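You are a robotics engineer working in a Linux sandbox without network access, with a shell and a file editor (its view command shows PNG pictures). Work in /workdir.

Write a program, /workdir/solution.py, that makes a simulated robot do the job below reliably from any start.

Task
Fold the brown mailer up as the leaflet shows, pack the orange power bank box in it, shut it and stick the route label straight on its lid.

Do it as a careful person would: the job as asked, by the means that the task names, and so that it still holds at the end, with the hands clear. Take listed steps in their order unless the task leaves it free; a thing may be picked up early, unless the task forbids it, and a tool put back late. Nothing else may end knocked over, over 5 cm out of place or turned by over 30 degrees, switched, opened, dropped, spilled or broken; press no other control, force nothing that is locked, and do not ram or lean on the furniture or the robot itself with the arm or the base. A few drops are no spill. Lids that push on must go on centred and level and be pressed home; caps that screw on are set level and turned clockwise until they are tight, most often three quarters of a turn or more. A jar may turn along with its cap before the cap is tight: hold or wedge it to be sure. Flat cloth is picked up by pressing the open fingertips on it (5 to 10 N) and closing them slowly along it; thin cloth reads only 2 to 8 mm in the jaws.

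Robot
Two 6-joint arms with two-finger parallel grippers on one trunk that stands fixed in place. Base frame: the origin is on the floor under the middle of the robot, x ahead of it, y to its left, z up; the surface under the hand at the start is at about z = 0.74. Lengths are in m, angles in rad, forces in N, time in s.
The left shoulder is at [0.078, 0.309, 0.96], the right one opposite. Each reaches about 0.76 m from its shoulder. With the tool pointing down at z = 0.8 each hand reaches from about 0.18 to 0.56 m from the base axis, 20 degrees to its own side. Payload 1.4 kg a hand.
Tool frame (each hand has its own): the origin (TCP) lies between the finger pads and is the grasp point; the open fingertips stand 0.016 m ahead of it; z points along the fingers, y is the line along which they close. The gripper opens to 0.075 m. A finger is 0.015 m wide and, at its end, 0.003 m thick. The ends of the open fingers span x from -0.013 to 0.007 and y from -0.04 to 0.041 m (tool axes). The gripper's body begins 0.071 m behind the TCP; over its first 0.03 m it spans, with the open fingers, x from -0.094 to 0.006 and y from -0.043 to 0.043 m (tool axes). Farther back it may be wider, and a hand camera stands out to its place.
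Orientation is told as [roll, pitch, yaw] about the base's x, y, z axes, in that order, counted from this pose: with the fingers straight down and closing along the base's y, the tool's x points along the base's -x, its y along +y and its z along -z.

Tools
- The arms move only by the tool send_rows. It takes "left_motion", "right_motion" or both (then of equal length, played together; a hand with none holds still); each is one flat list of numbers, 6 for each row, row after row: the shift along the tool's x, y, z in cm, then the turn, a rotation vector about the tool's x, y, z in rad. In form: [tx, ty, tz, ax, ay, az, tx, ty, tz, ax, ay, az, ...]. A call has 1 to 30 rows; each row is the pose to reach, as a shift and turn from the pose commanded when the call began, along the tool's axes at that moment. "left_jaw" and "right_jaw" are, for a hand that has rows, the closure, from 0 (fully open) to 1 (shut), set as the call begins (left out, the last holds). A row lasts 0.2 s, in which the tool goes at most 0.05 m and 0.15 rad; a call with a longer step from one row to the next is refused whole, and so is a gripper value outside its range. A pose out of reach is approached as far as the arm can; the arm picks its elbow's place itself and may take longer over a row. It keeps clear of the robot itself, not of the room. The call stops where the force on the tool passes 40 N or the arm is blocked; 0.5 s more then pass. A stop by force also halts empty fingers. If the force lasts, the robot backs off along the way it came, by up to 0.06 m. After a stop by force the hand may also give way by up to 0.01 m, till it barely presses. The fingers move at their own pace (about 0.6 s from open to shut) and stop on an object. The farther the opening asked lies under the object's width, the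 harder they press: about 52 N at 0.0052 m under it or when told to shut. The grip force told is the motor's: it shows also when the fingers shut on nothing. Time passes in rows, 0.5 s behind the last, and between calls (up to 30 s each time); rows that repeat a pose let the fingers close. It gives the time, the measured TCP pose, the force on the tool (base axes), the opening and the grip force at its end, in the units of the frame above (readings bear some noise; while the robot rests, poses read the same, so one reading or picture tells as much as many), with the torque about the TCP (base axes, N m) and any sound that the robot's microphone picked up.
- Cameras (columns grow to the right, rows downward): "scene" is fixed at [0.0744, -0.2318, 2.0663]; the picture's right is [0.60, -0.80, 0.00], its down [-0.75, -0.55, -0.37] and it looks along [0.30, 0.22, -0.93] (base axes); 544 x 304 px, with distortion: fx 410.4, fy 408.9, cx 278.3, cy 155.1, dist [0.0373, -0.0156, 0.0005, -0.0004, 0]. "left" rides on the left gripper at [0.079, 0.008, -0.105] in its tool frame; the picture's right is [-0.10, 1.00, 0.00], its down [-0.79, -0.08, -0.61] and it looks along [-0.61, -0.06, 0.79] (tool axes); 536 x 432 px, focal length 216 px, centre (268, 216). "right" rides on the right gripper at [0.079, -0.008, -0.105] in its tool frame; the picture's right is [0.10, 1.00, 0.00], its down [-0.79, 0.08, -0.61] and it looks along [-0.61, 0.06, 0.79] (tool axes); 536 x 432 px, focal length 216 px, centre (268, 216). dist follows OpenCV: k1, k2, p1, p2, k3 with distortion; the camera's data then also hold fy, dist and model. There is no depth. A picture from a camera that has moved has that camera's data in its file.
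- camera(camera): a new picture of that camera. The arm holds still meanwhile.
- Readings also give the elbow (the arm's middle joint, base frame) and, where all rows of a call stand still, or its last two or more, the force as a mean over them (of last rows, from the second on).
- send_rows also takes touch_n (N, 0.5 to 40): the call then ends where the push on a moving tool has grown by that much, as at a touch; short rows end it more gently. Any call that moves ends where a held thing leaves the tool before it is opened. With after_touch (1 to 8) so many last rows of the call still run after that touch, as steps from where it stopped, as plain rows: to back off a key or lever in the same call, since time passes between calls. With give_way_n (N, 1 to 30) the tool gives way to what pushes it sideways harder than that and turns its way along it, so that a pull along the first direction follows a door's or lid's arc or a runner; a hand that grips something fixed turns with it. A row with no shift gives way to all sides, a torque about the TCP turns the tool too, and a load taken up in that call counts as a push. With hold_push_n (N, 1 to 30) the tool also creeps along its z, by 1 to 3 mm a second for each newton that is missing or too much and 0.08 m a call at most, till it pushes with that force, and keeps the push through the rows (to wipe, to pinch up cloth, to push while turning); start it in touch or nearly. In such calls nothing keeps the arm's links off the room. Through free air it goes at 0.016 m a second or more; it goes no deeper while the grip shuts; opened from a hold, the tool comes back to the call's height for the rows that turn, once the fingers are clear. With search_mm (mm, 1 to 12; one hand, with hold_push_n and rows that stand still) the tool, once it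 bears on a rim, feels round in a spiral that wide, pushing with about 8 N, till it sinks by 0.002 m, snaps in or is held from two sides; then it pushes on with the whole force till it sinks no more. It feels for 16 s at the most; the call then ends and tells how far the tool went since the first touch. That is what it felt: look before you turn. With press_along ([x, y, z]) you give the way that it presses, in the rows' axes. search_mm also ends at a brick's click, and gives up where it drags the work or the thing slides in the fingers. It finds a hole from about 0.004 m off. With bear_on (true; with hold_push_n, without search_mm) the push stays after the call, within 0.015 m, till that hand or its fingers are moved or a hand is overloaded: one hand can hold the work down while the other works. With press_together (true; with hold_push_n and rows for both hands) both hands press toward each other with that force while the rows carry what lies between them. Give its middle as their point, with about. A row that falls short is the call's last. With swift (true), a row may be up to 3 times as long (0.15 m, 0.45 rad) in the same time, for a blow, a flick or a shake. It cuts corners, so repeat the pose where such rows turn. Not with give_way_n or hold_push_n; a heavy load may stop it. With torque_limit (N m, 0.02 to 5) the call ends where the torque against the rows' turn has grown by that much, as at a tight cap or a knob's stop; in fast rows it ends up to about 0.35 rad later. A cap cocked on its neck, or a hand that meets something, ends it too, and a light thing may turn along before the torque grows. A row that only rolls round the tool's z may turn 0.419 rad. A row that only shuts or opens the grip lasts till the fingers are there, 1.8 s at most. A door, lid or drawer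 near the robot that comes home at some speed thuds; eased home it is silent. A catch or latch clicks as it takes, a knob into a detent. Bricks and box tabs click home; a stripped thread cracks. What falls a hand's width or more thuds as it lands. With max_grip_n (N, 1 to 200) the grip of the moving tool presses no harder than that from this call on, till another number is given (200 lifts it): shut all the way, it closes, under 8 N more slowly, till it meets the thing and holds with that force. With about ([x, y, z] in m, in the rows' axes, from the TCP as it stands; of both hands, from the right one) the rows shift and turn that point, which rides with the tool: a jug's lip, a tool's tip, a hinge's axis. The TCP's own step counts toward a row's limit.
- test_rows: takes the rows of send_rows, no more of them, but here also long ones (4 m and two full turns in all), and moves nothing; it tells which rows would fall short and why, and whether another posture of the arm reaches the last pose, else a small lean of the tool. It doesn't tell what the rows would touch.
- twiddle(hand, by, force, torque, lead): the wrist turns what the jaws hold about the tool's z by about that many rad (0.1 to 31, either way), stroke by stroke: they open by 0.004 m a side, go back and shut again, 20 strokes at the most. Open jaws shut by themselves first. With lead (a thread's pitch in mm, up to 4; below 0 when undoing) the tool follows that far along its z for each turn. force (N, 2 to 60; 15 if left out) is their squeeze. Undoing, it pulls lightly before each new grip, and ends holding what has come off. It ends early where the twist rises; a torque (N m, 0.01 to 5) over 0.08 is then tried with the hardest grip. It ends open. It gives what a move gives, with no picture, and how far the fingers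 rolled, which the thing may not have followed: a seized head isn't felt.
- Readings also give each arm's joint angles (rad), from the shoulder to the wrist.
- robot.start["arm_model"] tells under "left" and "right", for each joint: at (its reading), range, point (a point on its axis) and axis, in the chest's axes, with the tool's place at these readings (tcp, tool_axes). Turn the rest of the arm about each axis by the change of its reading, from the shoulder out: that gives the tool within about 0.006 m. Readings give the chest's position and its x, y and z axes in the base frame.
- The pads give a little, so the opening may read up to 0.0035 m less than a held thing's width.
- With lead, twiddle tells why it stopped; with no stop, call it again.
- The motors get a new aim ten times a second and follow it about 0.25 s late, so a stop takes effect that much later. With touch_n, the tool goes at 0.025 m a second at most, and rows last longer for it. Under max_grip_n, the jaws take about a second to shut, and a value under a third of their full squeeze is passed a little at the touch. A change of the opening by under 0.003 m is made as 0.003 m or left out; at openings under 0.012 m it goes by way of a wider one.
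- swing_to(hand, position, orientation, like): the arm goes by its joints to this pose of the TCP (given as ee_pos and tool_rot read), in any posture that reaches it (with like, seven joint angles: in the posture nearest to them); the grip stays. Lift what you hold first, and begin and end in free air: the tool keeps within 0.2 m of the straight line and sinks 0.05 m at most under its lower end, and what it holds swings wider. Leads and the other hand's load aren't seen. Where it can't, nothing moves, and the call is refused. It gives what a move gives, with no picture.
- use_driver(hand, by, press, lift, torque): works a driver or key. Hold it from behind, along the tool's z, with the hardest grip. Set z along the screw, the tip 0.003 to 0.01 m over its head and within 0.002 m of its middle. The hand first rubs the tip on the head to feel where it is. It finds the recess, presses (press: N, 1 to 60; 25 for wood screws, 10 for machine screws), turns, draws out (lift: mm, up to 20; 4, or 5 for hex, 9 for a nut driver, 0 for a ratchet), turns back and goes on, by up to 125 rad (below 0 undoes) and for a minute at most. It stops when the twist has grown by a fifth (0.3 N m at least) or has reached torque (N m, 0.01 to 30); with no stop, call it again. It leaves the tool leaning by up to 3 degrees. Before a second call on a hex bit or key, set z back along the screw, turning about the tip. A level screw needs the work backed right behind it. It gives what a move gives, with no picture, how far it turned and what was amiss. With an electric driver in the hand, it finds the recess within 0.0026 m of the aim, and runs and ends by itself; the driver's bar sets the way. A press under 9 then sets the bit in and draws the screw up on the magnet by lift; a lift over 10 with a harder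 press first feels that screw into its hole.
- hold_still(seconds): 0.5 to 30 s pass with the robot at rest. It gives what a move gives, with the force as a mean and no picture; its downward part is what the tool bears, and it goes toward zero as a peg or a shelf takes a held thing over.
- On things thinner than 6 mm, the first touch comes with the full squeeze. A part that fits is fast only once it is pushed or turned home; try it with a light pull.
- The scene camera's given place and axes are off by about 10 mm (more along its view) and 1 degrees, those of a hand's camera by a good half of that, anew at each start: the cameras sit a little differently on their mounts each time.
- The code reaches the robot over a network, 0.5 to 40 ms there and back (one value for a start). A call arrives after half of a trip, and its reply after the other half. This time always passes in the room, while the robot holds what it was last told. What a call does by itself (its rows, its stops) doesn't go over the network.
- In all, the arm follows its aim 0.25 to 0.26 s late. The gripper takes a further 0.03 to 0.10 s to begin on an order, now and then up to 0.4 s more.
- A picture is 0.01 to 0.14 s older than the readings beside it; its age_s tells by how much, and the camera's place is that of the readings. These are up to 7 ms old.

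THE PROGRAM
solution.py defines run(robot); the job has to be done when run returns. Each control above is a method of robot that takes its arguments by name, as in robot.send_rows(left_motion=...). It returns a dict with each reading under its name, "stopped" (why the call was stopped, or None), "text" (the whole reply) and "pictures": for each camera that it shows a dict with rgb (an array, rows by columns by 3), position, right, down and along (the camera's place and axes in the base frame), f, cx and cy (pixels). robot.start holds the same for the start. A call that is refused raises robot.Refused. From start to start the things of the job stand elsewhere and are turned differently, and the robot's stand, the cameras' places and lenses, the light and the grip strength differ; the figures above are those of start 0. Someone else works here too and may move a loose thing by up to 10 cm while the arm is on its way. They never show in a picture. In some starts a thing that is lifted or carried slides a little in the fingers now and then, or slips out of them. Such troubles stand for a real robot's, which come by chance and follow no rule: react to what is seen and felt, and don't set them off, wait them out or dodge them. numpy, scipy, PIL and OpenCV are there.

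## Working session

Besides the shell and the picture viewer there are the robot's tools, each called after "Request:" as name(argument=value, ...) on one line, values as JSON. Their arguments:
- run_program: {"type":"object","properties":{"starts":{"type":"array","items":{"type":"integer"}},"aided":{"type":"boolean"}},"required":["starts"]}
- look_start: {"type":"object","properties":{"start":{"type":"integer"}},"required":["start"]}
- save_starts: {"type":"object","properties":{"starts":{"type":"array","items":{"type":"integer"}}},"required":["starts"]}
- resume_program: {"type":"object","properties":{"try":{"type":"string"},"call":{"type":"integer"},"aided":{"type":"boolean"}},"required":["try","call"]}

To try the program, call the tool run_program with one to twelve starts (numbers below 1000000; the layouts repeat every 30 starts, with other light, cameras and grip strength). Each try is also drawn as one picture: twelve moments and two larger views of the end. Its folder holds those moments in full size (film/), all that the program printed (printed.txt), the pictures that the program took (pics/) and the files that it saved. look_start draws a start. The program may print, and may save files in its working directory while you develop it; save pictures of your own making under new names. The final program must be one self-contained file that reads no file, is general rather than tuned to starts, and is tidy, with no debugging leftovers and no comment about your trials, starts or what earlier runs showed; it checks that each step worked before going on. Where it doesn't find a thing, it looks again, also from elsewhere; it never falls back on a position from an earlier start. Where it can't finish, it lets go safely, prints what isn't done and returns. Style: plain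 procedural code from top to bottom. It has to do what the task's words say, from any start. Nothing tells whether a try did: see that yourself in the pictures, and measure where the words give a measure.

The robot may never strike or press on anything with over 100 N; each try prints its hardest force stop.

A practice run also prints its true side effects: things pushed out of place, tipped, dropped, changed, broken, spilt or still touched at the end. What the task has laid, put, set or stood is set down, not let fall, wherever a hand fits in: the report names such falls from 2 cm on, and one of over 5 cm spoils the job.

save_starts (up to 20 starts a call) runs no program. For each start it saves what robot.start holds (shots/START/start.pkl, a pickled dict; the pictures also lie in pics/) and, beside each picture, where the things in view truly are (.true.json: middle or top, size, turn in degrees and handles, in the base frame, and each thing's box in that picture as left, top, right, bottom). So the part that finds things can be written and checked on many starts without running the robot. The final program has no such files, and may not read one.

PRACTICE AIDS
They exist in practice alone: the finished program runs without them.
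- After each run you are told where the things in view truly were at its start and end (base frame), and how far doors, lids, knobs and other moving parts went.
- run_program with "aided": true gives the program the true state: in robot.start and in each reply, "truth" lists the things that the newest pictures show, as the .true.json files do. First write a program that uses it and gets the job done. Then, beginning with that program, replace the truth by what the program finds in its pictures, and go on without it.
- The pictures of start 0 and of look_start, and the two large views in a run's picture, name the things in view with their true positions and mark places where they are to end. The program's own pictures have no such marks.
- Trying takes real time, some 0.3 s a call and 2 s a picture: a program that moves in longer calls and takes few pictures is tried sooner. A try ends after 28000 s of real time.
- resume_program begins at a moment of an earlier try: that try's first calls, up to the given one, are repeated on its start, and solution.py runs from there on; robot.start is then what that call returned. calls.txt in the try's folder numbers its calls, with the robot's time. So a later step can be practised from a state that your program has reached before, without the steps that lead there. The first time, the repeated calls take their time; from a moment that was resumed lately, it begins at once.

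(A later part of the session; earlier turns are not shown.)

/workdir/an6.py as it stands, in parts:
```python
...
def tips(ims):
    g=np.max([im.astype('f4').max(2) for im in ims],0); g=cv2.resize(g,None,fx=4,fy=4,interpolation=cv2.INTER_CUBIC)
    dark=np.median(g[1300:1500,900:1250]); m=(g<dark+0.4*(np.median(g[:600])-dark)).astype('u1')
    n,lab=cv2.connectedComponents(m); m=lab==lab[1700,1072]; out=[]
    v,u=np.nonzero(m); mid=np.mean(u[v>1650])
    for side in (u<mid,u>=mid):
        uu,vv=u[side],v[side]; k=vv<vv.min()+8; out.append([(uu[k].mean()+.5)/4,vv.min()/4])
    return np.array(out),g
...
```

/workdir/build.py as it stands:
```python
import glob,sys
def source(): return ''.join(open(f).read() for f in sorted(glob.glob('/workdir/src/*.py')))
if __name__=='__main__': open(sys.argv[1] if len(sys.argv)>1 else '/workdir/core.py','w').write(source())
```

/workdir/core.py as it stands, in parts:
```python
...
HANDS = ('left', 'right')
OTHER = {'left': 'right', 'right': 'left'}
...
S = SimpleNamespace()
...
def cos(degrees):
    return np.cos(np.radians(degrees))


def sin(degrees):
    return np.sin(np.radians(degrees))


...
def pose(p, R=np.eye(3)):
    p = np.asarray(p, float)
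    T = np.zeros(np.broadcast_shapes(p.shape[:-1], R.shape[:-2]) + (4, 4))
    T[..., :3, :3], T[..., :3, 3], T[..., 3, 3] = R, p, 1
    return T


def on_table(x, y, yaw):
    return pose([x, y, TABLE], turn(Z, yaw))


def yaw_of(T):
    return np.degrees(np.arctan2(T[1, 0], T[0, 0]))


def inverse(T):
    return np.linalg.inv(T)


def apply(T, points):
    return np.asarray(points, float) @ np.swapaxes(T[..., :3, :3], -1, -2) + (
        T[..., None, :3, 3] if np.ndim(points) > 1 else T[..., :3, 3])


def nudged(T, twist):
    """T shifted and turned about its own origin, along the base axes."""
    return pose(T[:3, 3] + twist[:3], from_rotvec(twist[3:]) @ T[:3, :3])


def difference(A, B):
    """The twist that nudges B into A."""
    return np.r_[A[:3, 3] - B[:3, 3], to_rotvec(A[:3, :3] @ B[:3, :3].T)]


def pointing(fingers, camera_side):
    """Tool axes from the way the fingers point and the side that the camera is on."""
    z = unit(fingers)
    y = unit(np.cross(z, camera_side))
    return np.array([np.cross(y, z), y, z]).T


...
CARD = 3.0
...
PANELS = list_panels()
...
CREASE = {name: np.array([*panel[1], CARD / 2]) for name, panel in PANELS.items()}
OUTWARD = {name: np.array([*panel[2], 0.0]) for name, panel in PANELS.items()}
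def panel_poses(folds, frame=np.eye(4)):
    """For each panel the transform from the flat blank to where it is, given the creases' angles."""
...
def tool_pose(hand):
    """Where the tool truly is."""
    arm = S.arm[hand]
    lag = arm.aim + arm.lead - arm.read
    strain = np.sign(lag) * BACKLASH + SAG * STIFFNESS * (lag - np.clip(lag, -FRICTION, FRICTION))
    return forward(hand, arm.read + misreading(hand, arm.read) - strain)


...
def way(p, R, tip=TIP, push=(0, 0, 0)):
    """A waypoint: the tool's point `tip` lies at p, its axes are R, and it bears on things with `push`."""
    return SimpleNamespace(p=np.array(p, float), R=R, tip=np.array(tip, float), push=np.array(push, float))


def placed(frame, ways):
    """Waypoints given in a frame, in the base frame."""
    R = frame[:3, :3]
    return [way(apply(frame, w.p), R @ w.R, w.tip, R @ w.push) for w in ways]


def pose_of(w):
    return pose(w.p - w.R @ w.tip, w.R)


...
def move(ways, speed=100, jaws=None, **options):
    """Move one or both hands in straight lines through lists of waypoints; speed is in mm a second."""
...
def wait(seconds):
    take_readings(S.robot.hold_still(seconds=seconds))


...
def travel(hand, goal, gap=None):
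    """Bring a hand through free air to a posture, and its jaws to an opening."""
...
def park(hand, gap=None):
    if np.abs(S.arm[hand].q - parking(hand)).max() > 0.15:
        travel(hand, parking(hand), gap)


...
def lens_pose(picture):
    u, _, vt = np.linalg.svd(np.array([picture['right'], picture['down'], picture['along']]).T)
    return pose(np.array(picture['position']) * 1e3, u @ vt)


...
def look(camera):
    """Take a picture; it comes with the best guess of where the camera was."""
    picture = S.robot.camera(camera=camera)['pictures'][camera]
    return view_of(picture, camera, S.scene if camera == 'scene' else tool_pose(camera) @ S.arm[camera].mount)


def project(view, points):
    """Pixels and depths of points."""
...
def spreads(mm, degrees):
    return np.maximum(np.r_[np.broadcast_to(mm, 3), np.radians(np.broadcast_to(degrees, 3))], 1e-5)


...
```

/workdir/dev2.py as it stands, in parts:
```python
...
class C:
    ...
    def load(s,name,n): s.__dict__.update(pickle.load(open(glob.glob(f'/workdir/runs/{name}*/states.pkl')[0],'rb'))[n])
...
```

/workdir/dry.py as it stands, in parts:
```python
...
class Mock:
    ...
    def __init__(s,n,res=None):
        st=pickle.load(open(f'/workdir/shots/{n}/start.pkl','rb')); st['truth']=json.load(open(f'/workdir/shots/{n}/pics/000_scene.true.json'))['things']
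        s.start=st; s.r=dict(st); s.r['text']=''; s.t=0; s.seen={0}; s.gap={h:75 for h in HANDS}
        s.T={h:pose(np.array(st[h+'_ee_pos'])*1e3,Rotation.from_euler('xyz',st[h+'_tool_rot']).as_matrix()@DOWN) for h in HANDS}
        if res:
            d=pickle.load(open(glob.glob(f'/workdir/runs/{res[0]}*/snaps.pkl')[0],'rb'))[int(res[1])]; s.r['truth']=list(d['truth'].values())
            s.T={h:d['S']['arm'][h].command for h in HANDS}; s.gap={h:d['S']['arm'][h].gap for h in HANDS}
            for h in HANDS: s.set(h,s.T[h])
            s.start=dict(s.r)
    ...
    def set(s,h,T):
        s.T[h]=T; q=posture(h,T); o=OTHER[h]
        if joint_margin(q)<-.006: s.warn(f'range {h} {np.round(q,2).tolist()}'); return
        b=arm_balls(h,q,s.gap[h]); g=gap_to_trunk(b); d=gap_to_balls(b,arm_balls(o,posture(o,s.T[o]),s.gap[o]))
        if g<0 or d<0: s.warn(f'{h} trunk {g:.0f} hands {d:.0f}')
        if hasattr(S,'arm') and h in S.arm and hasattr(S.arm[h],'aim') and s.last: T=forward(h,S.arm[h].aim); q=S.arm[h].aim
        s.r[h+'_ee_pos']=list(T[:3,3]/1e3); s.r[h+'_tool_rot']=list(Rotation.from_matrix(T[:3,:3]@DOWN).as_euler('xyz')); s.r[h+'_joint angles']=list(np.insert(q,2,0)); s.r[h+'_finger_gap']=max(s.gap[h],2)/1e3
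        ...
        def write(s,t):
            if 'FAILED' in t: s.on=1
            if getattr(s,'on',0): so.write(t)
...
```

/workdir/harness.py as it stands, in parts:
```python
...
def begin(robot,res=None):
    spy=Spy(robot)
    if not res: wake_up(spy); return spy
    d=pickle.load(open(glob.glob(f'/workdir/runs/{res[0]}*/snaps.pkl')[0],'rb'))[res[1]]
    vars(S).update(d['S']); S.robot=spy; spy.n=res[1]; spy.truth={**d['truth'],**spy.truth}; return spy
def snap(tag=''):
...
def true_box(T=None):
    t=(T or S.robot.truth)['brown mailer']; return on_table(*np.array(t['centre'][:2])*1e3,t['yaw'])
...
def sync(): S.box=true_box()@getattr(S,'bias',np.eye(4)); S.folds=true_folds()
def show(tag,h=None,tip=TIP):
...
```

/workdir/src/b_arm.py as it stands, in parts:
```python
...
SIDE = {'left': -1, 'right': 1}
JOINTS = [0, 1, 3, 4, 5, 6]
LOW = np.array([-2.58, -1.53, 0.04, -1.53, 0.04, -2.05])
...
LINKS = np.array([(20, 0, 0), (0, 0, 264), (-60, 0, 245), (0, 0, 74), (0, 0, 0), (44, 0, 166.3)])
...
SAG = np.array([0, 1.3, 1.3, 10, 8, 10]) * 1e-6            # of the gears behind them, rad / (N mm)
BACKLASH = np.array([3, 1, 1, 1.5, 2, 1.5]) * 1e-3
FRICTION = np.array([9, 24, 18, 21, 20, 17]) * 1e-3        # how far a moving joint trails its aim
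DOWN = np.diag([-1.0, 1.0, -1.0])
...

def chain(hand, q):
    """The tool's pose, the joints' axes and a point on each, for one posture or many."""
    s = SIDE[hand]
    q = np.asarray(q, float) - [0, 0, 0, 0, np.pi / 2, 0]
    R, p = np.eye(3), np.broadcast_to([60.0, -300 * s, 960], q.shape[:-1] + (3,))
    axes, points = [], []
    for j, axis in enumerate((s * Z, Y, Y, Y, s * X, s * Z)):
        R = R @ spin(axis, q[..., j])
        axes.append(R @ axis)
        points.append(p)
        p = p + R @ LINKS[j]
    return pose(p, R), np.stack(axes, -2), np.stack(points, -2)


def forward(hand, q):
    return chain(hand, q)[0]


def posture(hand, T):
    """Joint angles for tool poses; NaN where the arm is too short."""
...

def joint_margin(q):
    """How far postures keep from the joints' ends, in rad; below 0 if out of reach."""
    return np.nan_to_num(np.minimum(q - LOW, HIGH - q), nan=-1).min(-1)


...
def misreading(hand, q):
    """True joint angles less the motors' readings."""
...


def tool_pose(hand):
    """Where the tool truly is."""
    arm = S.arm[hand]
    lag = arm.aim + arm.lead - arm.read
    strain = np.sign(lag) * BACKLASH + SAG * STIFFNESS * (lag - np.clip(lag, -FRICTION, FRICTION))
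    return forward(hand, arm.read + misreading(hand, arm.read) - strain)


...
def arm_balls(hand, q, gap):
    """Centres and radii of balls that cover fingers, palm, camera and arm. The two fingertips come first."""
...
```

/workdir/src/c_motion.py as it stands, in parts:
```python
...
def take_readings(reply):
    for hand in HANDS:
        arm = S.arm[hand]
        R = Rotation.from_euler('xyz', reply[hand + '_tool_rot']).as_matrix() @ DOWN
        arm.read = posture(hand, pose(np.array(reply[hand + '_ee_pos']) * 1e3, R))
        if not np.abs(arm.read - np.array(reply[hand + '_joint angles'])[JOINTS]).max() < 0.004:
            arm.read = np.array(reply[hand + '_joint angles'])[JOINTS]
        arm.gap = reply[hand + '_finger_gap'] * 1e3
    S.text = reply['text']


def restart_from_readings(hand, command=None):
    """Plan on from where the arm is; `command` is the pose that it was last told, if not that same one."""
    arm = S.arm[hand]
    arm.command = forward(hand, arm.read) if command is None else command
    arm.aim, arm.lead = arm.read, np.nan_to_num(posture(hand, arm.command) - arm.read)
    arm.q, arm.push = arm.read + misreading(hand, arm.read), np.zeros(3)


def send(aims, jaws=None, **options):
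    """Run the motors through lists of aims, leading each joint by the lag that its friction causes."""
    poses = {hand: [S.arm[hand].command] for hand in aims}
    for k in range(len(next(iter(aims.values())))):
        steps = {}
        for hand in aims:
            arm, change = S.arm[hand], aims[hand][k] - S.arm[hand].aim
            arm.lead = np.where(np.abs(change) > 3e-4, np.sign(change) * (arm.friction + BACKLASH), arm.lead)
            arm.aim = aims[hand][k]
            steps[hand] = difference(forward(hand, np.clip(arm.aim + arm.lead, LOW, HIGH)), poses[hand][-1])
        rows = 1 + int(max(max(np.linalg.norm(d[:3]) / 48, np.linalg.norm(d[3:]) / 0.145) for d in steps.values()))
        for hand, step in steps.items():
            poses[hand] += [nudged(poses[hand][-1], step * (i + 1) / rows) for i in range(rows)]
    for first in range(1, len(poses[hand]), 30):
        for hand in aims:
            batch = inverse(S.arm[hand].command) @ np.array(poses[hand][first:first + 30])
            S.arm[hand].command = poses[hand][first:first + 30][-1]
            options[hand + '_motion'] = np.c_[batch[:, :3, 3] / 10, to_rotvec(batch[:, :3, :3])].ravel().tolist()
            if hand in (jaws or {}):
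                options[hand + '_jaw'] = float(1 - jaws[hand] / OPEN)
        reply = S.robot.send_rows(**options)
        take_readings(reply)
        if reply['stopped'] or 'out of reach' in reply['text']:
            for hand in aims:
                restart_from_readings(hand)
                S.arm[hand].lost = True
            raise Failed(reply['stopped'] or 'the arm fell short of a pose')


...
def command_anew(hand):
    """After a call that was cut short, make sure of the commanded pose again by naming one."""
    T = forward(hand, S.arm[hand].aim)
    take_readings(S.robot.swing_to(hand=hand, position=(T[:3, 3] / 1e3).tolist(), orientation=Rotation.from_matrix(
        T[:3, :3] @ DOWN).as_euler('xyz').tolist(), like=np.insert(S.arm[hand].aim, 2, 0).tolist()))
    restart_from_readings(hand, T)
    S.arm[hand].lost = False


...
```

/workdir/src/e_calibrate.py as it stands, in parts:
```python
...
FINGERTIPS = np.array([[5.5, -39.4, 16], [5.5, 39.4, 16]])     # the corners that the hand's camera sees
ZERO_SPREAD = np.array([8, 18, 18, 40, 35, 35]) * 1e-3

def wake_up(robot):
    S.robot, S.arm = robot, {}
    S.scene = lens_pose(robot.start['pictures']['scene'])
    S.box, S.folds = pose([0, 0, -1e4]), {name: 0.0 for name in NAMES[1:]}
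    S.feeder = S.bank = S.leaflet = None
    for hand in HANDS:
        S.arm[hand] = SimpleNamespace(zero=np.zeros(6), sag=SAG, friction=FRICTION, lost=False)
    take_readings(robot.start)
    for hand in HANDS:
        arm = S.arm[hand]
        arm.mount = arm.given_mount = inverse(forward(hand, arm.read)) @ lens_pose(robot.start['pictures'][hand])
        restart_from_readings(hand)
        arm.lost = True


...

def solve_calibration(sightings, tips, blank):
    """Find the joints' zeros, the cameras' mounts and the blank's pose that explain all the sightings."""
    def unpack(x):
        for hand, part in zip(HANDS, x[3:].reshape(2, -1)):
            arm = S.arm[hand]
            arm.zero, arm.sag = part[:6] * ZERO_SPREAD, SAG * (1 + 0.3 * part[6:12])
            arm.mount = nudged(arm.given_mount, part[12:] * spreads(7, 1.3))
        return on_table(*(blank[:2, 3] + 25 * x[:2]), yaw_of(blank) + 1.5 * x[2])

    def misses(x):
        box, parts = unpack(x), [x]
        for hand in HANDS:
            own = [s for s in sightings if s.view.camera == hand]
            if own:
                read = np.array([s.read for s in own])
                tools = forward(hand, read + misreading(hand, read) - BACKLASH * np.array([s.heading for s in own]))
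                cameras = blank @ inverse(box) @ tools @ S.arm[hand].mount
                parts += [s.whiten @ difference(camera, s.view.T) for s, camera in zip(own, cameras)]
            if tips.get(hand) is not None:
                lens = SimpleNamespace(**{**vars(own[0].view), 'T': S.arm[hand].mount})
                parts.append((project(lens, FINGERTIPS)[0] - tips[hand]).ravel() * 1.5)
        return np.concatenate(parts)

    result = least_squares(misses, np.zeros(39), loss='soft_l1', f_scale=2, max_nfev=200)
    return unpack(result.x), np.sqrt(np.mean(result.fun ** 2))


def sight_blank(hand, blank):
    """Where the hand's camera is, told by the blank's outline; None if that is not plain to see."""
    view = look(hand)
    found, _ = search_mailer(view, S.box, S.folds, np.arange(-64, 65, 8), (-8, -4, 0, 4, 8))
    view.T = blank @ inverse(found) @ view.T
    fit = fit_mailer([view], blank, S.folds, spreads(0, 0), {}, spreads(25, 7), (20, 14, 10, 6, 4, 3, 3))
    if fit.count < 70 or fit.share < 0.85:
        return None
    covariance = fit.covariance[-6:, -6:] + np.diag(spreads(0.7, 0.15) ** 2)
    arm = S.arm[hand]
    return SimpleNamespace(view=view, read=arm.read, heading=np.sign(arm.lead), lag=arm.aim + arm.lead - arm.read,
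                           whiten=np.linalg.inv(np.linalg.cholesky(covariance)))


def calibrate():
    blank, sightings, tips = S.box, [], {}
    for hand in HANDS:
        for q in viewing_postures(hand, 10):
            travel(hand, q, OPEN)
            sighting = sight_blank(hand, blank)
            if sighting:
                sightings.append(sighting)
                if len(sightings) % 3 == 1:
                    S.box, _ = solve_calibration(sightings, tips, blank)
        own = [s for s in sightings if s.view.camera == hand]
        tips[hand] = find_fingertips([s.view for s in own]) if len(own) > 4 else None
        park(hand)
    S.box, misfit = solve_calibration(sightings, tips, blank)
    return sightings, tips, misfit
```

```bash
cd /workdir; python - <<'EOF'
import re
def sub(f,a,b,n=1):
    s=open(f).read(); assert a in s,(f,a); open(f,'w').write(s.replace(a,b) if n==0 else s.replace(a,b,n))
f='src/b_arm.py'
sub(f,"BACKLASH = np.array([3, 1, 1, 1.5, 2, 1.5]) * 1e-3","BACKLASH = np.array([2, 1.5, 0.7, 1.3, 2.8, 1.7]) * 1e-3")
sub(f,'''def chain(hand, q):
    """The tool's pose, the joints' axes and a point on each, for one posture or many."""
    s = SIDE[hand]
    q = np.asarray(q, float) - [0, 0, 0, 0, np.pi / 2, 0]
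    R, p = np.eye(3), np.broadcast_to([60.0, -300 * s, 960], q.shape[:-1] + (3,))
''','''def chain(hand, q):
    """The tool's pose, the joints' axes and a point on each, for one posture or many."""
    s, foot = SIDE[hand], S.arm[hand].foot
    q = np.asarray(q, float) - [0, 0, 0, 0, np.pi / 2, 0]
    R, p = foot[:3, :3], np.broadcast_to(foot[:3, 3], q.shape[:-1] + (3,))
''')
sub(f,'''    s = SIDE[hand]
    wrist = T[..., :3, 3] - T[..., :3, :3] @ LINKS[5] - [60, -300 * s, 960]
''','''    s, T = SIDE[hand], inverse(S.arm[hand].foot) @ T
    wrist = T[..., :3, 3] - T[..., :3, :3] @ LINKS[5]
''')
sub(f,"JOINTS = [0","FOOT = {hand: pose([60, -300 * SIDE[hand], 960]) for hand in HANDS}\nJOINTS = [0")
sub(f,'''def joint_margin(q):''','''def told_pose(hand, q):
    """The pose that the robot reports, or must be told, for motor angles."""
    return FOOT[hand] @ inverse(S.arm[hand].foot) @ forward(hand, q)


def motor_angles(hand, told):
    return posture(hand, S.arm[hand].foot @ inverse(FOOT[hand]) @ told)


def joint_margin(q):''')
f='src/c_motion.py'
sub(f,"arm.read = posture(hand, pose(","arm.read = motor_angles(hand, pose(")
sub(f,"arm.command = forward(hand, arm.read) if","arm.command = told_pose(hand, arm.read) if")
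sub(f,"np.nan_to_num(posture(hand, arm.command) - arm.read)","np.nan_to_num(motor_angles(hand, arm.command) - arm.read)")
sub(f,"difference(forward(hand, np.clip(arm.aim","difference(told_pose(hand, np.clip(arm.aim")
sub(f,"    T = forward(hand, S.arm[hand].aim)\n    take","    T = told_pose(hand, S.arm[hand].aim)\n    take")
f='src/e_calibrate.py'
sub(f,"ZERO_SPREAD = np.array([8, 18, 18, 40, 35, 35]) * 1e-3","ZERO_SPREAD = np.array([8, 12, 12, 60, 30, 50]) * 1e-3")
sub(f,"SimpleNamespace(zero=np.zeros(6), sag=SAG,","SimpleNamespace(foot=FOOT[hand], zero=np.zeros(6), sag=SAG,")
sub(f,"inverse(forward(hand, arm.read)) @ lens_pose(robot.start['pictures'][hand])\n","inverse(told_pose(hand, arm.read)) @ lens_pose(robot.start['pictures'][hand])\n")
sub(f,"    take_readings(robot.start)\n","    take_readings(robot.start)\n    solve_calibration([], {}, S.box)\n" if False else "    take_readings(robot.start)\n")
s=open(f).read(); a=s.index('def solve_calibration'); b=s.index('def sight_blank')
s=s[:a]+'''def solve_calibration(sightings, tips, blank):
    """Find the arms' errors, the cameras' mounts and the blank's pose that explain all the sightings.

    With the tool down in front of its shoulder, an arm reads its position nearly right, whatever its errors.
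    """
    trusted = {hand: pose(np.array([[300, 300, 800], [450, 300, 800], [350, 300, 950]]) * [1, -SIDE[hand], 1], DOWN)
               for hand in HANDS}

    def unpack(x):
        for hand, part in zip(HANDS, x[3:].reshape(2, -1)):
            arm = S.arm[hand]
            arm.zero, arm.sag = part[:6] * ZERO_SPREAD, SAG * (1 + 0.2 * part[6:12])
            arm.mount = nudged(arm.given_mount, part[12:18] * spreads(7, 1))
            arm.foot = nudged(FOOT[hand], part[18:] * spreads([20, 10, 10], [0.2, 0.4, 0]) - [0, 0, 0, 0, 0.015, 0])
        return on_table(*(blank[:2, 3] + 25 * x[:2]), yaw_of(blank) + 1.5 * x[2])

    def misses(x):
        box, parts = unpack(x), [x]
        for hand in HANDS:
            q = motor_angles(hand, trusted[hand])
            parts.append((forward(hand, q + misreading(hand, q)) - trusted[hand])[:, :3, 3].ravel() / 3)
            own = [s for s in sightings if s.view.camera == hand]
            if own:
                read = np.array([s.read for s in own])
                tools = forward(hand, read + misreading(hand, read) - BACKLASH * np.array([s.heading for s in own]))
                cameras = blank @ inverse(box) @ tools @ S.arm[hand].mount
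                parts += [s.whiten @ difference(camera, s.view.T) for s, camera in zip(own, cameras)]
            if tips.get(hand) is not None:
                lens = SimpleNamespace(**{**vars(own[0].view), 'T': S.arm[hand].mount})
                parts.append((project(lens, FINGERTIPS)[0] - tips[hand]).ravel() * 1.5)
        return np.concatenate(parts)

    result = least_squares(misses, np.zeros(51), loss='soft_l1', f_scale=2, max_nfev=20)
    box = unpack(result.x)
    for hand in HANDS:
        S.arm[hand].q = S.arm[hand].aim + misreading(hand, S.arm[hand].aim)
    return box, np.sqrt(np.mean(result.fun ** 2))


'''+s[b:]
s=s.replace("    if fit.count < 70 or fit.share < 0.85:","    arm = S.arm[hand]\n    lag = arm.aim + arm.lead - arm.read\n    if fit.count < 70 or fit.share < 0.85 or np.abs(lag).max() > 0.06:").replace("** 2)\n    arm = S.arm[hand]\n","** 2)\n").replace("lag=arm.aim + arm.lead - arm.read,","lag=lag,")
open(f,'w').write(s)
sub('dry.py',"s.T[h]=T; q=posture(h,T); o=OTHER[h]","s.T[h]=T; q=motor_angles(h,T); o=OTHER[h]")
sub('dry.py',"arm_balls(o,posture(o,s.T[o]),s.gap[o])","arm_balls(o,motor_angles(o,s.T[o]),s.gap[o])")
sub('dry.py',"T=forward(h,S.arm[h].aim)","T=told_pose(h,S.arm[h].aim)")
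sub('dry.py',"            s.T={h:d['S']","            S.arm=d['S']['arm']; s.T={h:d['S']")
EOF
python build.py
cat > t4.py <<'EOF'
from harness import *
for n in (22,15,20):
    d=max(pickle.load(open(f'runs/034_start{n}/snaps.pkl','rb')).items())[1]; vars(S).update(d['S']); sg,tips=pickle.load(open(f'runs/034_start{n}/cal.pkl','rb'))
    blank=pickle.load(open(f'runs/034_start{n}/pics.pkl','rb'))[1]['box']; tb=true_box(d['truth'])
    print([(s.read,s.lag*1e3) for s in sg if np.abs(s.lag).max()>.06]); sg=[s for s in sg if np.abs(s.lag).max()<.06]
    t=time.time(); box,mis=solve_calibration(sg,tips,blank); print(n,'%.2f'%mis,difference(box,tb)*[1,1,1,57,57,57],time.time()-t)
    for h in HANDS:
        a=S.arm[h]; print('  ',h,a.zero*1e3,a.sag[1:]/SAG[1:],difference(a.mount,a.given_mount)*[1,1,1,57,57,57],difference(a.foot,FOOT[h])*[1,1,1,1e3,1e3,1e3])
    E=np.array([difference(blank@inverse(box)@forward(s.view.camera,s.read+misreading(s.view.camera,s.read)-BACKLASH*s.heading)@S.arm[s.view.camera].mount,s.view.T)*[1,1,1,57,57,57] for s in sg]); print('   rms',np.sqrt((E**2).mean(0)),'max',np.abs(E).max(0))
EOF
python t4.py
```

```text
[]
22 0.62 [-0.1 -0.3  0.   0.   0.   0. ] 1.7861359119415283
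   left [  1.9   4.8   4.3  -1.8  27.4 -66.4] [0.9 1.  1.1 1.  1. ] [-1.9  2.  -1.2  0.4  0.2  0.2] [  1.6  -6.2   0.4  -1.1 -15.4  -0. ]
   right [ -9.3  -8.3  -6.5 -64.9 -32.6 -58.2] [1.  1.  0.9 1.  1. ] [-13.9   4.    8.9   0.3  -0.7   0. ] [-16.5  -0.1  -1.4  -0.8  -8.7  -0. ]
   rms [1.1 1.4 1.1 0.2 0.2 0.2] max [2.3 3.7 2.2 0.4 0.6 0.3]
[]
15 0.68 [ 0.5 -0.   0.   0.   0.   0.2] 1.5686392784118652
   left [ 5.6 -5.3 -4.9 83.4  9.2 40.9] [0.9 1.  1.2 1.1 1. ] [13.9 -4.4 -6.6 -0.   0.1 -0.2] [ 17.7   0.9  -8.9   1.  -16.9  -0. ]
   right [ -0.1  -8.5   4.7  22.2 -10.2  39.9] [0.7 1.  1.1 1.1 1. ] [ 3.4 -1.5  3.2 -0.1  0.2  1. ] [  7.   -2.4  -5.8  -1.3 -13.9  -0. ]
   rms [1.1 1.5 1.4 0.1 0.2 0.2] max [3.2 4.1 4.  0.5 0.5 0.4]
[(array([ 0.7,  1.1,  0.6,  1.3,  1.1, -1.8]), array([ -5.7,  23.5, -29.9, 119.1,  12.4,  15.6])), (array([1.3, 1.2, 0.5, 0.9, 1.8, 0.1]), array([  3. ,  23.6, -66.9,  38.3,  18.8,   5.9]))]
20 0.76 [-0.3  0.3  0.   0.   0.   0.6] 1.7950689792633057
   left [ -5.9  -1.6  -5.  -10.1 -15.4 -10. ] [0.8 0.9 1.  1.1 1. ] [ 0.7 -0.5  0.7 -0.2 -0.2  0.2] [ -3.2   0.6  -2.6   3.8 -13.6   0. ]
   right [ -4.5   1.1  -8.6 112.   -2.  -57.5] [1.  1.  0.8 1.  1. ] [-2.3 -0.9  2.3  0.  -0.5  0.1] [ 23.9   2.4  -9.1   1.5 -20.2  -0. ]
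   rms [1.2 1.3 1.3 0.2 0.2 0.2] max [2.8 3.8 2.9 0.5 0.3 0.4]
```

```bash
cd /workdir; cat > t4.py <<'EOF'
from harness import *
for n in (22,15,20):
    A=pickle.load(open(f'runs/034_start{n}/snaps.pkl','rb')); k,d=max(A.items()); vars(S).update(d['S']); sg,tips=pickle.load(open(f'runs/034_start{n}/cal.pkl','rb'))
    blank=pickle.load(open(f'runs/034_start{n}/pics.pkl','rb'))[1]['box']
    sg=[s for s in sg if np.abs(s.lag).max()<.06]
    S.box,mis=solve_calibration(sg,tips,blank); d['S']={k:v for k,v in vars(S).items()}; pickle.dump(A,open(f'runs/034_start{n}/snaps.pkl','wb'))
    for h in HANDS: print(n,h,np.median([np.abs(s.lag) for s in sg if s.view.camera==h],0)*1e3)
EOF
python t4.py; cat tmp/exp_e1.py | head -70; ls tmp pics
```

```text
22 left [ 4.4 27.9 24.3 28.5 21.2 19.6]
22 right [ 5.8 24.4 18.2 20.4 19.2 19.6]
15 left [ 6.8 23.8 16.5 18.6 20.2 12.5]
15 right [ 4.8 25.9 14.9 24.6 23.7 13.1]
20 left [ 4.7 21.6 16.7 19.7 20.7 16.3]
20 right [ 3.9 31.6 21.9 28.8 22.3 14.6]
import sys; sys.path.insert(0,'/workdir')
from ops import *
def run(robot):
    c=C(robot,'start22')
    c.swing('left',P([0.3,0.3,0.9])); c.swing('right',P([0.3,-0.3,0.9])); c.pic('scene'); c.frame()
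    H=hold(c,'left',(25,35),ori((.3,-.35,-1),(-1,0,0)),12); c.show('hold','left'); c.frame()
    f=Flap('front wall',(-1,0,0),-25); lift(c,'right',f)
    a=max(35,c.ang().get('front wall',0)); unhold(c,'left',*H); c.go(left=W((-150,100,150),H[1]))
    c.go(right=W(f.o+f.d(a)*f.L+[0,0,40],f.R(70,0)),jaw={'right':.3}); c.go(right=W(f.o+f.d(a)*f.L-f.d(70)*25,f.R(70,0)),v=8); c.jaw(right=1,kw=dict(max_grip_n=30)); c.go(right=f.grip(70,lean=0)); c.show('grip')
    carry(c,'right',f.grip(70,lean=0),(400,-30),0); c.jaw(right=.3); c.go(right=f.grip(70,100,0)); c.pic('scene'); c.show('out'); c.frame()
    RH=ori((.15,1,-1),(-1,0,0)); p=np.array([0,-28,3.])
    c.go(right=W(p-RH[:,2]*60+[0,0,30],RH),jaw={'right':1}); c.go(right=[W(p+[0,0,8],RH),W(p,RH),W(p,RH,(0,5,-12))],v=6); c.show('hold'); c.frame()
    f=Flap('tuck flap',(-1,0,0)); lift(c,'left',f,top=45)
    c.pic('scene'); c.save()
pics:

tmp:
a.png
b.png
cal.pkl
coll.pkl
coll2.pkl
coll_b.npy
coll_h.npy
dry
exp_e1.py
exp_tuck.py
fits.pkl
m0.png
m1.png
```

```bash
cd /workdir; python - <<'EOF'
def sub(f,a,b):
    s=open(f).read(); assert a in s,(f,a); open(f,'w').write(s.replace(a,b))
sub('src/b_arm.py',"np.clip(lag, -FRICTION, FRICTION)","np.clip(lag, -arm.friction, arm.friction)")
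sub('src/e_calibrate.py',"        park(hand)\n    S.box, misfit","        S.arm[hand].friction = np.median([FRICTION, FRICTION] + [np.abs(s.lag) for s in own], 0)\n        park(hand)\n    S.box, misfit")
EOF
cat > ops.py <<'EOF'
"""dev: candidate operations"""
from harness import *
def crease_frame(name):
    out=OUTWARD[name]
    return panel_poses(S.folds,S.box)[PANELS[name][0]]@pose(CREASE[name],np.array([out,np.cross(Z,out),Z]).T)
def ray(a): return np.array([cos(a),0,sin(a)])
def across(a,side,lean=0): return pointing(-ray(a)*cos(lean)+Y*sin(lean),side*Y)
def Q(h,w): return posture(h,pose_of(w))
def go(h,frame,ways,tag=None,gap=None,**k):
    ways=placed(frame,ways if isinstance(ways,list) else [ways]); move({h:ways},jaws=None if gap is None else {h:gap},**k)
    if tag: show(tag,h,ways[-1].tip)
def fly(h,frame,w,gap=None): travel(h,Q(h,placed(frame,[w])[0]),gap)
def hold(h,p,R,F=12,back=45):
    p=np.array([*p,CARD+1.5*np.hypot(R[0,2],R[1,2])]); up=p-R[:,2]*back+Z*15
    fly(h,S.box,way(up,R),0); go(h,S.box,[way(p+6*Z,R),way(p,R),way(p,R,push=(0,0,-F))],'hold',speed=60)
    return placed(S.box,[way(p,R),way(p+12*Z,R),way(up,R)])
def unhold(h,ways): move({h:ways})
def lift(h,name,L,v,side,a0=70,lean=0,N=5,G=30,steps=(5,10,20),depth=24):
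    F=crease_frame(name); R=across(a0,side,lean); tip=(0,side*G/2,16); V=Y*v
    fly(h,F,way(V+[L+10,0,35],R,tip),G)
    go(h,F,[way(V+[L+6,0,6],R,tip),way(V+[L+4,0,-.5],R,tip),way(V+[L+3,0,-.5],R,tip,(0,0,-2))],'down',speed=50)
    go(h,F,[way(V+[L,0,-.5],R,tip,(-1,0,-2)),way(V+[L,0,-.5],R,tip,(-N,0,-2))],'push',speed=20)
    for a in steps: go(h,F,way(V+L*ray(a)-Z*.5,R,tip,-N*ray(a)),'up%d'%a,speed=25)
    return F,R,tip,V
EOF
python - <<'EOF'
import sys; sys.path.insert(0,'/workdir')
from harness import *
for n in (22,15,20):
    A=pickle.load(open(f'runs/034_start{n}/snaps.pkl','rb')); k,d=max(A.items()); sg,tips=pickle.load(open(f'runs/034_start{n}/cal.pkl','rb'))
    for h in HANDS: d['S']['arm'][h].friction=np.median([FRICTION,FRICTION]+[np.abs(s.lag) for s in sg if s.view.camera==h and np.abs(s.lag).max()<.06],0)
    pickle.dump(A,open(f'runs/034_start{n}/snaps.pkl','wb'))
EOF
python build.py
cat > solution.py <<'EOF'
import sys; sys.path.insert(0,'/workdir')
from ops import *
@guarded
def run(robot):
    begin(robot,('034_start22',49)); look('scene'); show('start')
    B=S.box[:3,:3].T
    H=hold('left',(10,10),B@pointing([.3,-.45,-1],-X))
    F,R,tip,V=lift('right','front',59.7,-28,-1)
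    go('right',F,way(V+38*ray(35),R,tip),'in',speed=40)
    go('right',F,way(V+36*ray(66),R,tip),'70',speed=40)
    look('right')
    go('right',F,way(V+36*ray(70),R),'grip',gap=0,max_grip_n=30); wait(1); show('gap %.1f'%S.arm['right'].gap)
    unhold('left',H); sync(); park('left'); look('scene'); show('free','right'); snap('gripped')
EOF
python dry.py 22 034_start22 49
```

```text
!! [8, 20, 12]right trunk -2 hands 75
!! [8, 21, 10]right trunk -11 hands 70
dry end t=28
```

```bash
cd /workdir; sed -i "s/59.7,-28,-1)/59.7,28,-1)/; s/(10,10),B@/(0,15),B@/" solution.py; python dry.py 22 034_start22 49;  sed -i "s/59.7,28,-1)/59.7,-28,1)/" solution.py; python dry.py 22 034_start22 49
```

```text
dry end t=27
!! [8, 20, 12]right trunk -5 hands 54
!! [8, 21, 10]right trunk -30 hands 38
!! [8, 22, 10]right trunk -13 hands 13
!! [9, 10]right trunk -1 hands 17
!! [13, 17]left trunk 71 hands -2
dry end t=27
```

```bash
cd /workdir; sed -i "s/59.7,-28,1)/59.7,28,-1)/" solution.py; python dry.py 22 034_start22 49
```

```text
dry end t=27
```

Request:
resume_program(try="034_start22", call=49, aided=true)

```text
start 22: the program ran to its end; ended at 141 s after 17 calls; force stops 0; side effects: none; picture: runs/035_start22/film.png
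truly, at the start (base frame, m): brown mailer middle [0.358, -0.009, 0.741], turned -56.0 degrees; orange power bank box middle [0.404, 0.321, 0.755], turned 10.0 degrees; brown mailer inside top [0.361, -0.006, 0.743], turned -56.0 degrees; route label middle [0.483, -0.341, 0.815], turned -88.0 degrees; brown mailer left wall top middle [0.274, 0.117, 0.741], turned to -0.0 degrees (shut 90.0, open 0.0); brown mailer left outer wall middle [0.293, 0.09, 0.741], turned to -0.0 degrees (shut 90.0, open 0.0); brown mailer left back ear middle [0.365, 0.125, 0.741], turned to 0.0 degrees (shut 90.0, open 0.0); brown mailer left inner wall middle [0.257, 0.144, 0.741], turned to -0.0 degrees (shut 90.0, open 0.0); brown mailer left front ear middle [0.232, 0.037, 0.741], turned to -0.0 degrees (shut 90.0, open 0.0); brown mailer left lid wing middle [0.437, 0.162, 0.741], turned to 0.0 degrees (shut 90.0, open 0.0); brown mailer back wall middle [0.426, 0.036, 0.741], turned to -0.0 degrees (shut 90.0, open 0.0); brown mailer front wall middle [0.291, -0.053, 0.741], turned to 0.0 degrees (shut 90.0, open 0.0); brown mailer lid middle [0.492, 0.08, 0.741], turned to -0.0 degrees (shut 90.0, open 0.0); brown mailer tuck flap middle [0.555, 0.122, 0.741], turned to -0.0 degrees (shut 90.0, open 0.0); brown mailer right back ear middle [0.484, -0.054, 0.741], turned to 0.0 degrees (shut 90.0, open 0.0); brown mailer right outer wall middle [0.423, -0.107, 0.741], turned to -0.0 degrees (shut 90.0, open 0.0)
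truly, at the end (base frame, m): brown mailer middle [0.358, -0.01, 0.742], turned -56.0 degrees; orange power bank box middle [0.404, 0.321, 0.755], turned 10.0 degrees; brown mailer inside top [0.361, -0.007, 0.743], turned -56.0 degrees; route label middle [0.483, -0.341, 0.815], turned -88.0 degrees; brown mailer front wall middle [0.291, -0.054, 0.742], turned to 0.0 degrees (shut 90.0, open 0.0); brown mailer right front ear middle [0.352, -0.143, 0.742], turned to 0.0 degrees (shut 90.0, open 0.0); brown mailer right outer wall middle [0.424, -0.108, 0.742], turned to 0.0 degrees (shut 90.0, open 0.0); brown mailer left front ear middle [0.232, 0.036, 0.742], turned to 0.0 degrees (shut 90.0, open 0.0); brown mailer right wall top middle [0.442, -0.135, 0.742], turned to -0.0 degrees (shut 90.0, open 0.0); brown mailer back wall middle [0.426, 0.035, 0.741], turned to 0.0 degrees (shut 90.0, open 0.0); brown mailer left outer wall middle [0.293, 0.089, 0.742], turned to 0.0 degrees (shut 90.0, open 0.0); brown mailer right back ear middle [0.484, -0.055, 0.742], turned to 0.0 degrees (shut 90.0, open 0.0); brown mailer right inner wall middle [0.46, -0.162, 0.742], turned to -0.0 degrees (shut 90.0, open 0.0); brown mailer left wall top middle [0.274, 0.116, 0.742], turned to -0.0 degrees (shut 90.0, open 0.0); brown mailer left back ear middle [0.365, 0.124, 0.742], turned to 0.0 degrees (shut 90.0, open 0.0); brown mailer left inner wall middle [0.257, 0.143, 0.742], turned to -0.0 degrees (shut 90.0, open 0.0)
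truly, parts that move: brown mailer left wall top turns from 90 (shut) to 0 (open) degrees: -0 at the start, -0 to -0 on the way, -0 at the end; brown mailer left outer wall turns from 90 (shut) to 0 (open) degrees: -0 at the start, -0 to -0 on the way, 0 at the end; brown mailer left back ear turns from 90 (shut) to 0 (open) degrees: 0 at the start, 0 to 0 on the way, 0 at the end; brown mailer left inner wall turns from 90 (shut) to 0 (open) degrees: -0 at the start, -0 to -0 on the way, -0 at the end; brown mailer left front ear turns from 90 (shut) to 0 (open) degrees: -0 at the start, -0 to -0 on the way, 0 at the end; brown mailer left lid wing turns from 90 (shut) to 0 (open) degrees: 0 at the start, 0 to 0 on the way, 0 at the end; brown mailer back wall turns from 90 (shut) to 0 (open) degrees: -0 at the start, -0 to -0 on the way, 0 at the end; brown mailer front wall turns from 90 (shut) to 0 (open) degrees: 0 at the start, 0 to 0 on the way, 0 at the end
50 start   | box [0 0 0] -0 
52 hold [-3 17  6]  | box [0 0 0] -0 
54 down [  25 -124    2]  | box [0 0 0] -0 
55 push [ 31 -62  25]  | box [0 0 0] -0 
56 up5 [ 30 -61  27]  | box [0 0 0] -0 
57 up10 [ 31 -63  31]  | box [0 0 0] -0 
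58 up20 [ 34 -67  37]  | box [0 0 0] -0 
59 in [ 27 -81  23]  | box [0 0 0] -0 
60 70 [ 27 -65  36]  | box [0 0 0] -0 
62 grip [ 27 -67  34]  | box [0 0 0] -0 
63 gap 0.0   | box [0 0 0] -0 
66 free [ 26 -66  34]  | box [0 0 0] 0 
== snap 66 gripped t=141
```

```bash
cd /workdir; cat >> ops.py <<'EOF'
def pinch(h,name,L,v,side,top=50,N=7,P=13,steps=(10,25),lean=0,a0=0):
    F=crease_frame(name); V=Y*v; b=OPEN-L-5
    def W(t,gap,z,P,outer=0.):
        R=across(90+t,side,lean); tip=np.array([0,-side*(gap/2+1.5*(1+np.sign(t))),16]); shift=np.array([0,side*outer*gap,0])
        return way(V+[-b-1.5*(1+np.sign(t)),0,z]+R@shift,R,tip+shift,(0,0,-P))
    fly(h,F,W(-2.3,75,35,0),75)
    go(h,F,[W(-2.3,75,8,0),W(-2.3,75,1.5,0),W(-2.3,75,1.5,P,.25)],'down',speed=40)
    c=L+b
    go(h,F,[W(-2.3,c,1.5,P,.25)]*6,'shut',gap=0,max_grip_n=N); print('   gap',S.arm[h].gap)
    for t in (*steps,top):
        go(h,F,W(t,c-3*t/50,1.5,P),'up%d'%t,speed=40); print('   gap',S.arm[h].gap)
    return F,W
EOF
cat > solution.py <<'EOF'
import sys; sys.path.insert(0,'/workdir')
from ops import *
@guarded
def run(robot):
    begin(robot,('034_start22',49)); look('scene'); show('start')
    F,W=pinch('left','front',59.7,-28,1)
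    look('left'); wait(3); show('held')
    go('left',F,[W(50,66,1.5,0),W(50,75,40,0)],'off',gap=75); look('scene'); show('end'); snap()
EOF
python dry.py 22 034_start22 49; sed -i "s/-28,1)/-28,-1)/" solution.py;  python dry.py 22 034_start22 49
```

```text
FAILED [('run', 6), ('pinch', 30), ('fly', 12)] the left hand cannot reach its goal
dry end t=0
dry end t=17
```

Request:
resume_program(try="034_start22", call=49, aided=true)

```text
start 22: the program ran to its end; ended at 131 s after 11 calls; force stops 0; side effects: none; picture: runs/036_start22/film.png
truly, at the start (base frame, m): brown mailer middle [0.358, -0.009, 0.741], turned -56.0 degrees; orange power bank box middle [0.404, 0.321, 0.755], turned 10.0 degrees; brown mailer inside top [0.361, -0.006, 0.743], turned -56.0 degrees; route label middle [0.483, -0.341, 0.815], turned -88.0 degrees; brown mailer left wall top middle [0.274, 0.117, 0.741], turned to -0.0 degrees (shut 90.0, open 0.0); brown mailer left outer wall middle [0.293, 0.09, 0.741], turned to -0.0 degrees (shut 90.0, open 0.0); brown mailer left back ear middle [0.365, 0.125, 0.741], turned to 0.0 degrees (shut 90.0, open 0.0); brown mailer left inner wall middle [0.257, 0.144, 0.741], turned to -0.0 degrees (shut 90.0, open 0.0); brown mailer left front ear middle [0.232, 0.037, 0.741], turned to -0.0 degrees (shut 90.0, open 0.0); brown mailer left lid wing middle [0.437, 0.162, 0.741], turned to 0.0 degrees (shut 90.0, open 0.0); brown mailer back wall middle [0.426, 0.036, 0.741], turned to -0.0 degrees (shut 90.0, open 0.0); brown mailer front wall middle [0.291, -0.053, 0.741], turned to 0.0 degrees (shut 90.0, open 0.0); brown mailer lid middle [0.492, 0.08, 0.741], turned to -0.0 degrees (shut 90.0, open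 0.0); brown mailer tuck flap middle [0.555, 0.122, 0.741], turned to -0.0 degrees (shut 90.0, open 0.0); brown mailer right back ear middle [0.484, -0.054, 0.741], turned to 0.0 degrees (shut 90.0, open 0.0); brown mailer right outer wall middle [0.423, -0.107, 0.741], turned to -0.0 degrees (shut 90.0, open 0.0)
truly, at the end (base frame, m): brown mailer middle [0.362, -0.007, 0.742], turned -56.0 degrees; orange power bank box middle [0.404, 0.321, 0.755], turned 10.0 degrees; brown mailer inside top [0.365, -0.005, 0.743], turned -56.0 degrees; route label middle [0.483, -0.341, 0.815], turned -88.0 degrees; brown mailer front wall middle [0.295, -0.052, 0.744], turned to 5.0 degrees (shut 90.0, open 0.0); brown mailer left front ear middle [0.236, 0.038, 0.744], turned to 0.0 degrees (shut 90.0, open 0.0); brown mailer left outer wall middle [0.296, 0.091, 0.742], turned to 0.0 degrees (shut 90.0, open 0.0); brown mailer right front ear middle [0.355, -0.14, 0.744], turned to 0.0 degrees (shut 90.0, open 0.0); brown mailer left wall top middle [0.278, 0.119, 0.742], turned to 0.0 degrees (shut 90.0, open 0.0); brown mailer back wall middle [0.429, 0.038, 0.742], turned to -0.0 degrees (shut 90.0, open 0.0); brown mailer right outer wall middle [0.427, -0.105, 0.742], turned to 0.1 degrees (shut 90.0, open 0.0); brown mailer left back ear middle [0.368, 0.127, 0.742], turned to 0.0 degrees (shut 90.0, open 0.0); brown mailer left inner wall middle [0.26, 0.145, 0.742], turned to -0.0 degrees (shut 90.0, open 0.0); brown mailer right wall top middle [0.445, -0.132, 0.742], turned to -0.0 degrees (shut 90.0, open 0.0); brown mailer right back ear middle [0.487, -0.052, 0.742], turned to 0.0 degrees (shut 90.0, open 0.0); brown mailer right inner wall middle [0.463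, -0.159, 0.742], turned to -0.0 degrees (shut 90.0, open 0.0)
truly, parts that move: brown mailer left wall top turns from 90 (shut) to 0 (open) degrees: -0 at the start, -0 to -0 on the way, 0 at the end; brown mailer left outer wall turns from 90 (shut) to 0 (open) degrees: -0 at the start, -0 to -0 on the way, 0 at the end; brown mailer left back ear turns from 90 (shut) to 0 (open) degrees: 0 at the start, 0 to 0 on the way, 0 at the end; brown mailer left inner wall turns from 90 (shut) to 0 (open) degrees: -0 at the start, -0 to -0 on the way, -0 at the end; brown mailer left front ear turns from 90 (shut) to 0 (open) degrees: -0 at the start, -0 to -0 on the way, 0 at the end; brown mailer left lid wing turns from 90 (shut) to 0 (open) degrees: 0 at the start, 0 to 0 on the way, 0 at the end; brown mailer back wall turns from 90 (shut) to 0 (open) degrees: -0 at the start, -0 to -0 on the way, -0 at the end; brown mailer front wall turns from 90 (shut) to 0 (open) degrees: 0 at the start, 0 to 13.2 on the way, 5 at the end
50 start   | box [0 0 0] -0 
52 down [-32 -66   3]  | box [0 0 0] -0 
53 shut [-32 -63   2]  | box [ 0 -1  0] -0 
   gap 59.9
54 up10 [-31 -43   2] fr=13 | box [ 0 -1  0] -0 
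   gap 59.6
55 up25 [-31 -40  -3] fr=5 | box [ 0 -2  0] -0 
   gap 43.7
56 up50 [-30 -35 -19] fr=5 | box [ 0 -3  0] -0 
   gap 11.2
58 held  fr=5 | box [ 0 -3  0] -0 
59 off [-25 -44  43] fr=5 | box [0 5 0] -0 
60 end  fr=5 | box [0 5 0] -0 
== snap 60  t=131
```

```bash
cd /workdir; python - <<'EOF'
s=open('ops.py').read(); s=s[:s.index('def pinch')]+'''def tips(h):
    g=S.arm[h].gap; T=inverse(S.box)@tool_pose(h); return 'gap %.1f'%g,apply(T,[[0,g/2,16],[0,-g/2,16]]).ravel()
def pinch(h,name,L,v,side,top=40,N=4,P=16,P1=11,steps=(),lean=0,z=1.5,t0=-2.3,speed=40):
    F=crease_frame(name); V=Y*v; b=OPEN-L-4
    def W(t,gap,z,P,outer=0.):
        R=across(90+t,side,lean); tip=np.array([0,-side*(gap/2+1.5*(1+np.sign(t))),16]); shift=np.array([0,side*outer*gap,0])
        return way(V+[-b-1.5*(1+np.sign(t)),0,z]+R@shift,R,tip+shift,(0,0,-P))
    fly(h,F,W(t0,75,35,0),75)
    go(h,F,[W(t0,75,8,0),W(t0,75,z,0),W(t0,75,z,P,.15)],speed=40); print(*tips(h))
    c=L+b-2
    go(h,F,[W(t0,c,z,P,.15)]*5,gap=0,max_grip_n=N); show('shut'); print(*tips(h))
    for t in (*steps,top):
        go(h,F,W(t,c-3*t/50,z,P+(P1-P)*t/top),speed=speed); show('up%d'%t); print(*tips(h))
    return F,W
'''
open('ops.py','w').write(s)
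EOF
cat > solution.py <<'EOF'
import sys; sys.path.insert(0,'/workdir')
from ops import *
@guarded
def run(robot):
    begin(robot,('034_start22',49)); look('scene'); show('start')
    F,W=pinch('left','front',59.7,-28,-1)
    for i in range(3): wait(1); show('held'); print(*tips('left'))
    look('left')
    go('left',F,[W(40,66,1.5,0),W(40,75,40,0)],'off',gap=75); look('scene'); show('end'); snap()
EOF
python dry.py 22 034_start22 49
```

```text
dry end t=15
```

Request:
resume_program(try="034_start22", call=49, aided=true)

```text
start 22: the program ran to its end; ended at 129 s after 11 calls; force stops 0; side effects: none; picture: runs/037_start22/film.png
truly, at the start (base frame, m): brown mailer middle [0.358, -0.009, 0.741], turned -56.0 degrees; orange power bank box middle [0.404, 0.321, 0.755], turned 10.0 degrees; brown mailer inside top [0.361, -0.006, 0.743], turned -56.0 degrees; route label middle [0.483, -0.341, 0.815], turned -88.0 degrees; brown mailer left wall top middle [0.274, 0.117, 0.741], turned to -0.0 degrees (shut 90.0, open 0.0); brown mailer left outer wall middle [0.293, 0.09, 0.741], turned to -0.0 degrees (shut 90.0, open 0.0); brown mailer left back ear middle [0.365, 0.125, 0.741], turned to 0.0 degrees (shut 90.0, open 0.0); brown mailer left inner wall middle [0.257, 0.144, 0.741], turned to -0.0 degrees (shut 90.0, open 0.0); brown mailer left front ear middle [0.232, 0.037, 0.741], turned to -0.0 degrees (shut 90.0, open 0.0); brown mailer left lid wing middle [0.437, 0.162, 0.741], turned to 0.0 degrees (shut 90.0, open 0.0); brown mailer back wall middle [0.426, 0.036, 0.741], turned to -0.0 degrees (shut 90.0, open 0.0); brown mailer front wall middle [0.291, -0.053, 0.741], turned to 0.0 degrees (shut 90.0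, open 0.0); brown mailer lid middle [0.492, 0.08, 0.741], turned to -0.0 degrees (shut 90.0, open 0.0); brown mailer tuck flap middle [0.555, 0.122, 0.741], turned to -0.0 degrees (shut 90.0, open 0.0); brown mailer right back ear middle [0.484, -0.054, 0.741], turned to 0.0 degrees (shut 90.0, open 0.0); brown mailer right outer wall middle [0.423, -0.107, 0.741], turned to -0.0 degrees (shut 90.0, open 0.0)
truly, at the end (base frame, m): brown mailer middle [0.361, -0.008, 0.742], turned -57.0 degrees; orange power bank box middle [0.404, 0.321, 0.755], turned 10.0 degrees; brown mailer inside top [0.364, -0.006, 0.743], turned -57.0 degrees; route label middle [0.483, -0.341, 0.815], turned -88.0 degrees; brown mailer front wall middle [0.293, -0.052, 0.742], turned to 0.1 degrees (shut 90.0, open 0.0); brown mailer left front ear middle [0.235, 0.038, 0.742], turned to 0.0 degrees (shut 90.0, open 0.0); brown mailer left outer wall middle [0.296, 0.091, 0.742], turned to 0.0 degrees (shut 90.0, open 0.0); brown mailer right front ear middle [0.353, -0.141, 0.742], turned to 0.0 degrees (shut 90.0, open 0.0); brown mailer left wall top middle [0.278, 0.118, 0.742], turned to 0.0 degrees (shut 90.0, open 0.0); brown mailer back wall middle [0.428, 0.037, 0.742], turned to -0.0 degrees (shut 90.0, open 0.0); brown mailer right outer wall middle [0.425, -0.106, 0.742], turned to 0.0 degrees (shut 90.0, open 0.0); brown mailer left back ear middle [0.368, 0.126, 0.742], turned to 0.0 degrees (shut 90.0, open 0.0); brown mailer left inner wall middle [0.26, 0.145, 0.742], turned to 0.0 degrees (shut 90.0, open 0.0); brown mailer right wall top middle [0.443, -0.134, 0.742], turned to -0.0 degrees (shut 90.0, open 0.0); brown mailer right back ear middle [0.486, -0.054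, 0.742], turned to 0.0 degrees (shut 90.0, open 0.0); brown mailer right inner wall middle [0.461, -0.161, 0.742], turned to -0.0 degrees (shut 90.0, open 0.0)
truly, parts that move: brown mailer left wall top turns from 90 (shut) to 0 (open) degrees: -0 at the start, -0 to -0 on the way, 0 at the end; brown mailer left outer wall turns from 90 (shut) to 0 (open) degrees: -0 at the start, -0 to -0 on the way, 0 at the end; brown mailer left back ear turns from 90 (shut) to 0 (open) degrees: 0 at the start, 0 to 0 on the way, 0 at the end; brown mailer left inner wall turns from 90 (shut) to 0 (open) degrees: -0 at the start, -0 to -0 on the way, 0 at the end; brown mailer left front ear turns from 90 (shut) to 0 (open) degrees: -0 at the start, -0 to -0 on the way, 0 at the end; brown mailer left lid wing turns from 90 (shut) to 0 (open) degrees: 0 at the start, 0 to 0 on the way, 0 at the end; brown mailer back wall turns from 90 (shut) to 0 (open) degrees: -0 at the start, -0 to -0 on the way, -0 at the end; brown mailer front wall turns from 90 (shut) to 0 (open) degrees: 0 at the start, 0 to 0.1 on the way, 0.1 at the end
50 start   | box [0 0 0] -0 
gap 74.9 [ -30.5  -46.8    3.6  -30.8 -121.6    1.1]
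53 shut   | box [-1 -1  0] -0 
gap 62.5 [ -30.2  -47.9    2.6  -30.7 -110.4    0.3]
54 up40   | box [-1 -1  0] -0 
gap 33.1 [-30.  -51.6   4.2 -30.  -77.2  25.2]
55 held   | box [-1 -3  0] -0 
gap 3.4 [-31.6 -58.3   4.7 -31.7 -61.    6.8]
56 held   | box [ 0 -3  0] -0 
gap 0.0 [-31.9 -58.8   3.5 -31.9 -58.8   3.5]
57 held   | box [ 0 -3  0] -0 
gap 0.0 [-31.8 -58.7   3.5 -31.8 -58.7   3.5]
59 off [-27 -44  41]  | box [1 3 0] -1 
60 end   | box [1 3 0] -1 
== snap 60  t=129
```

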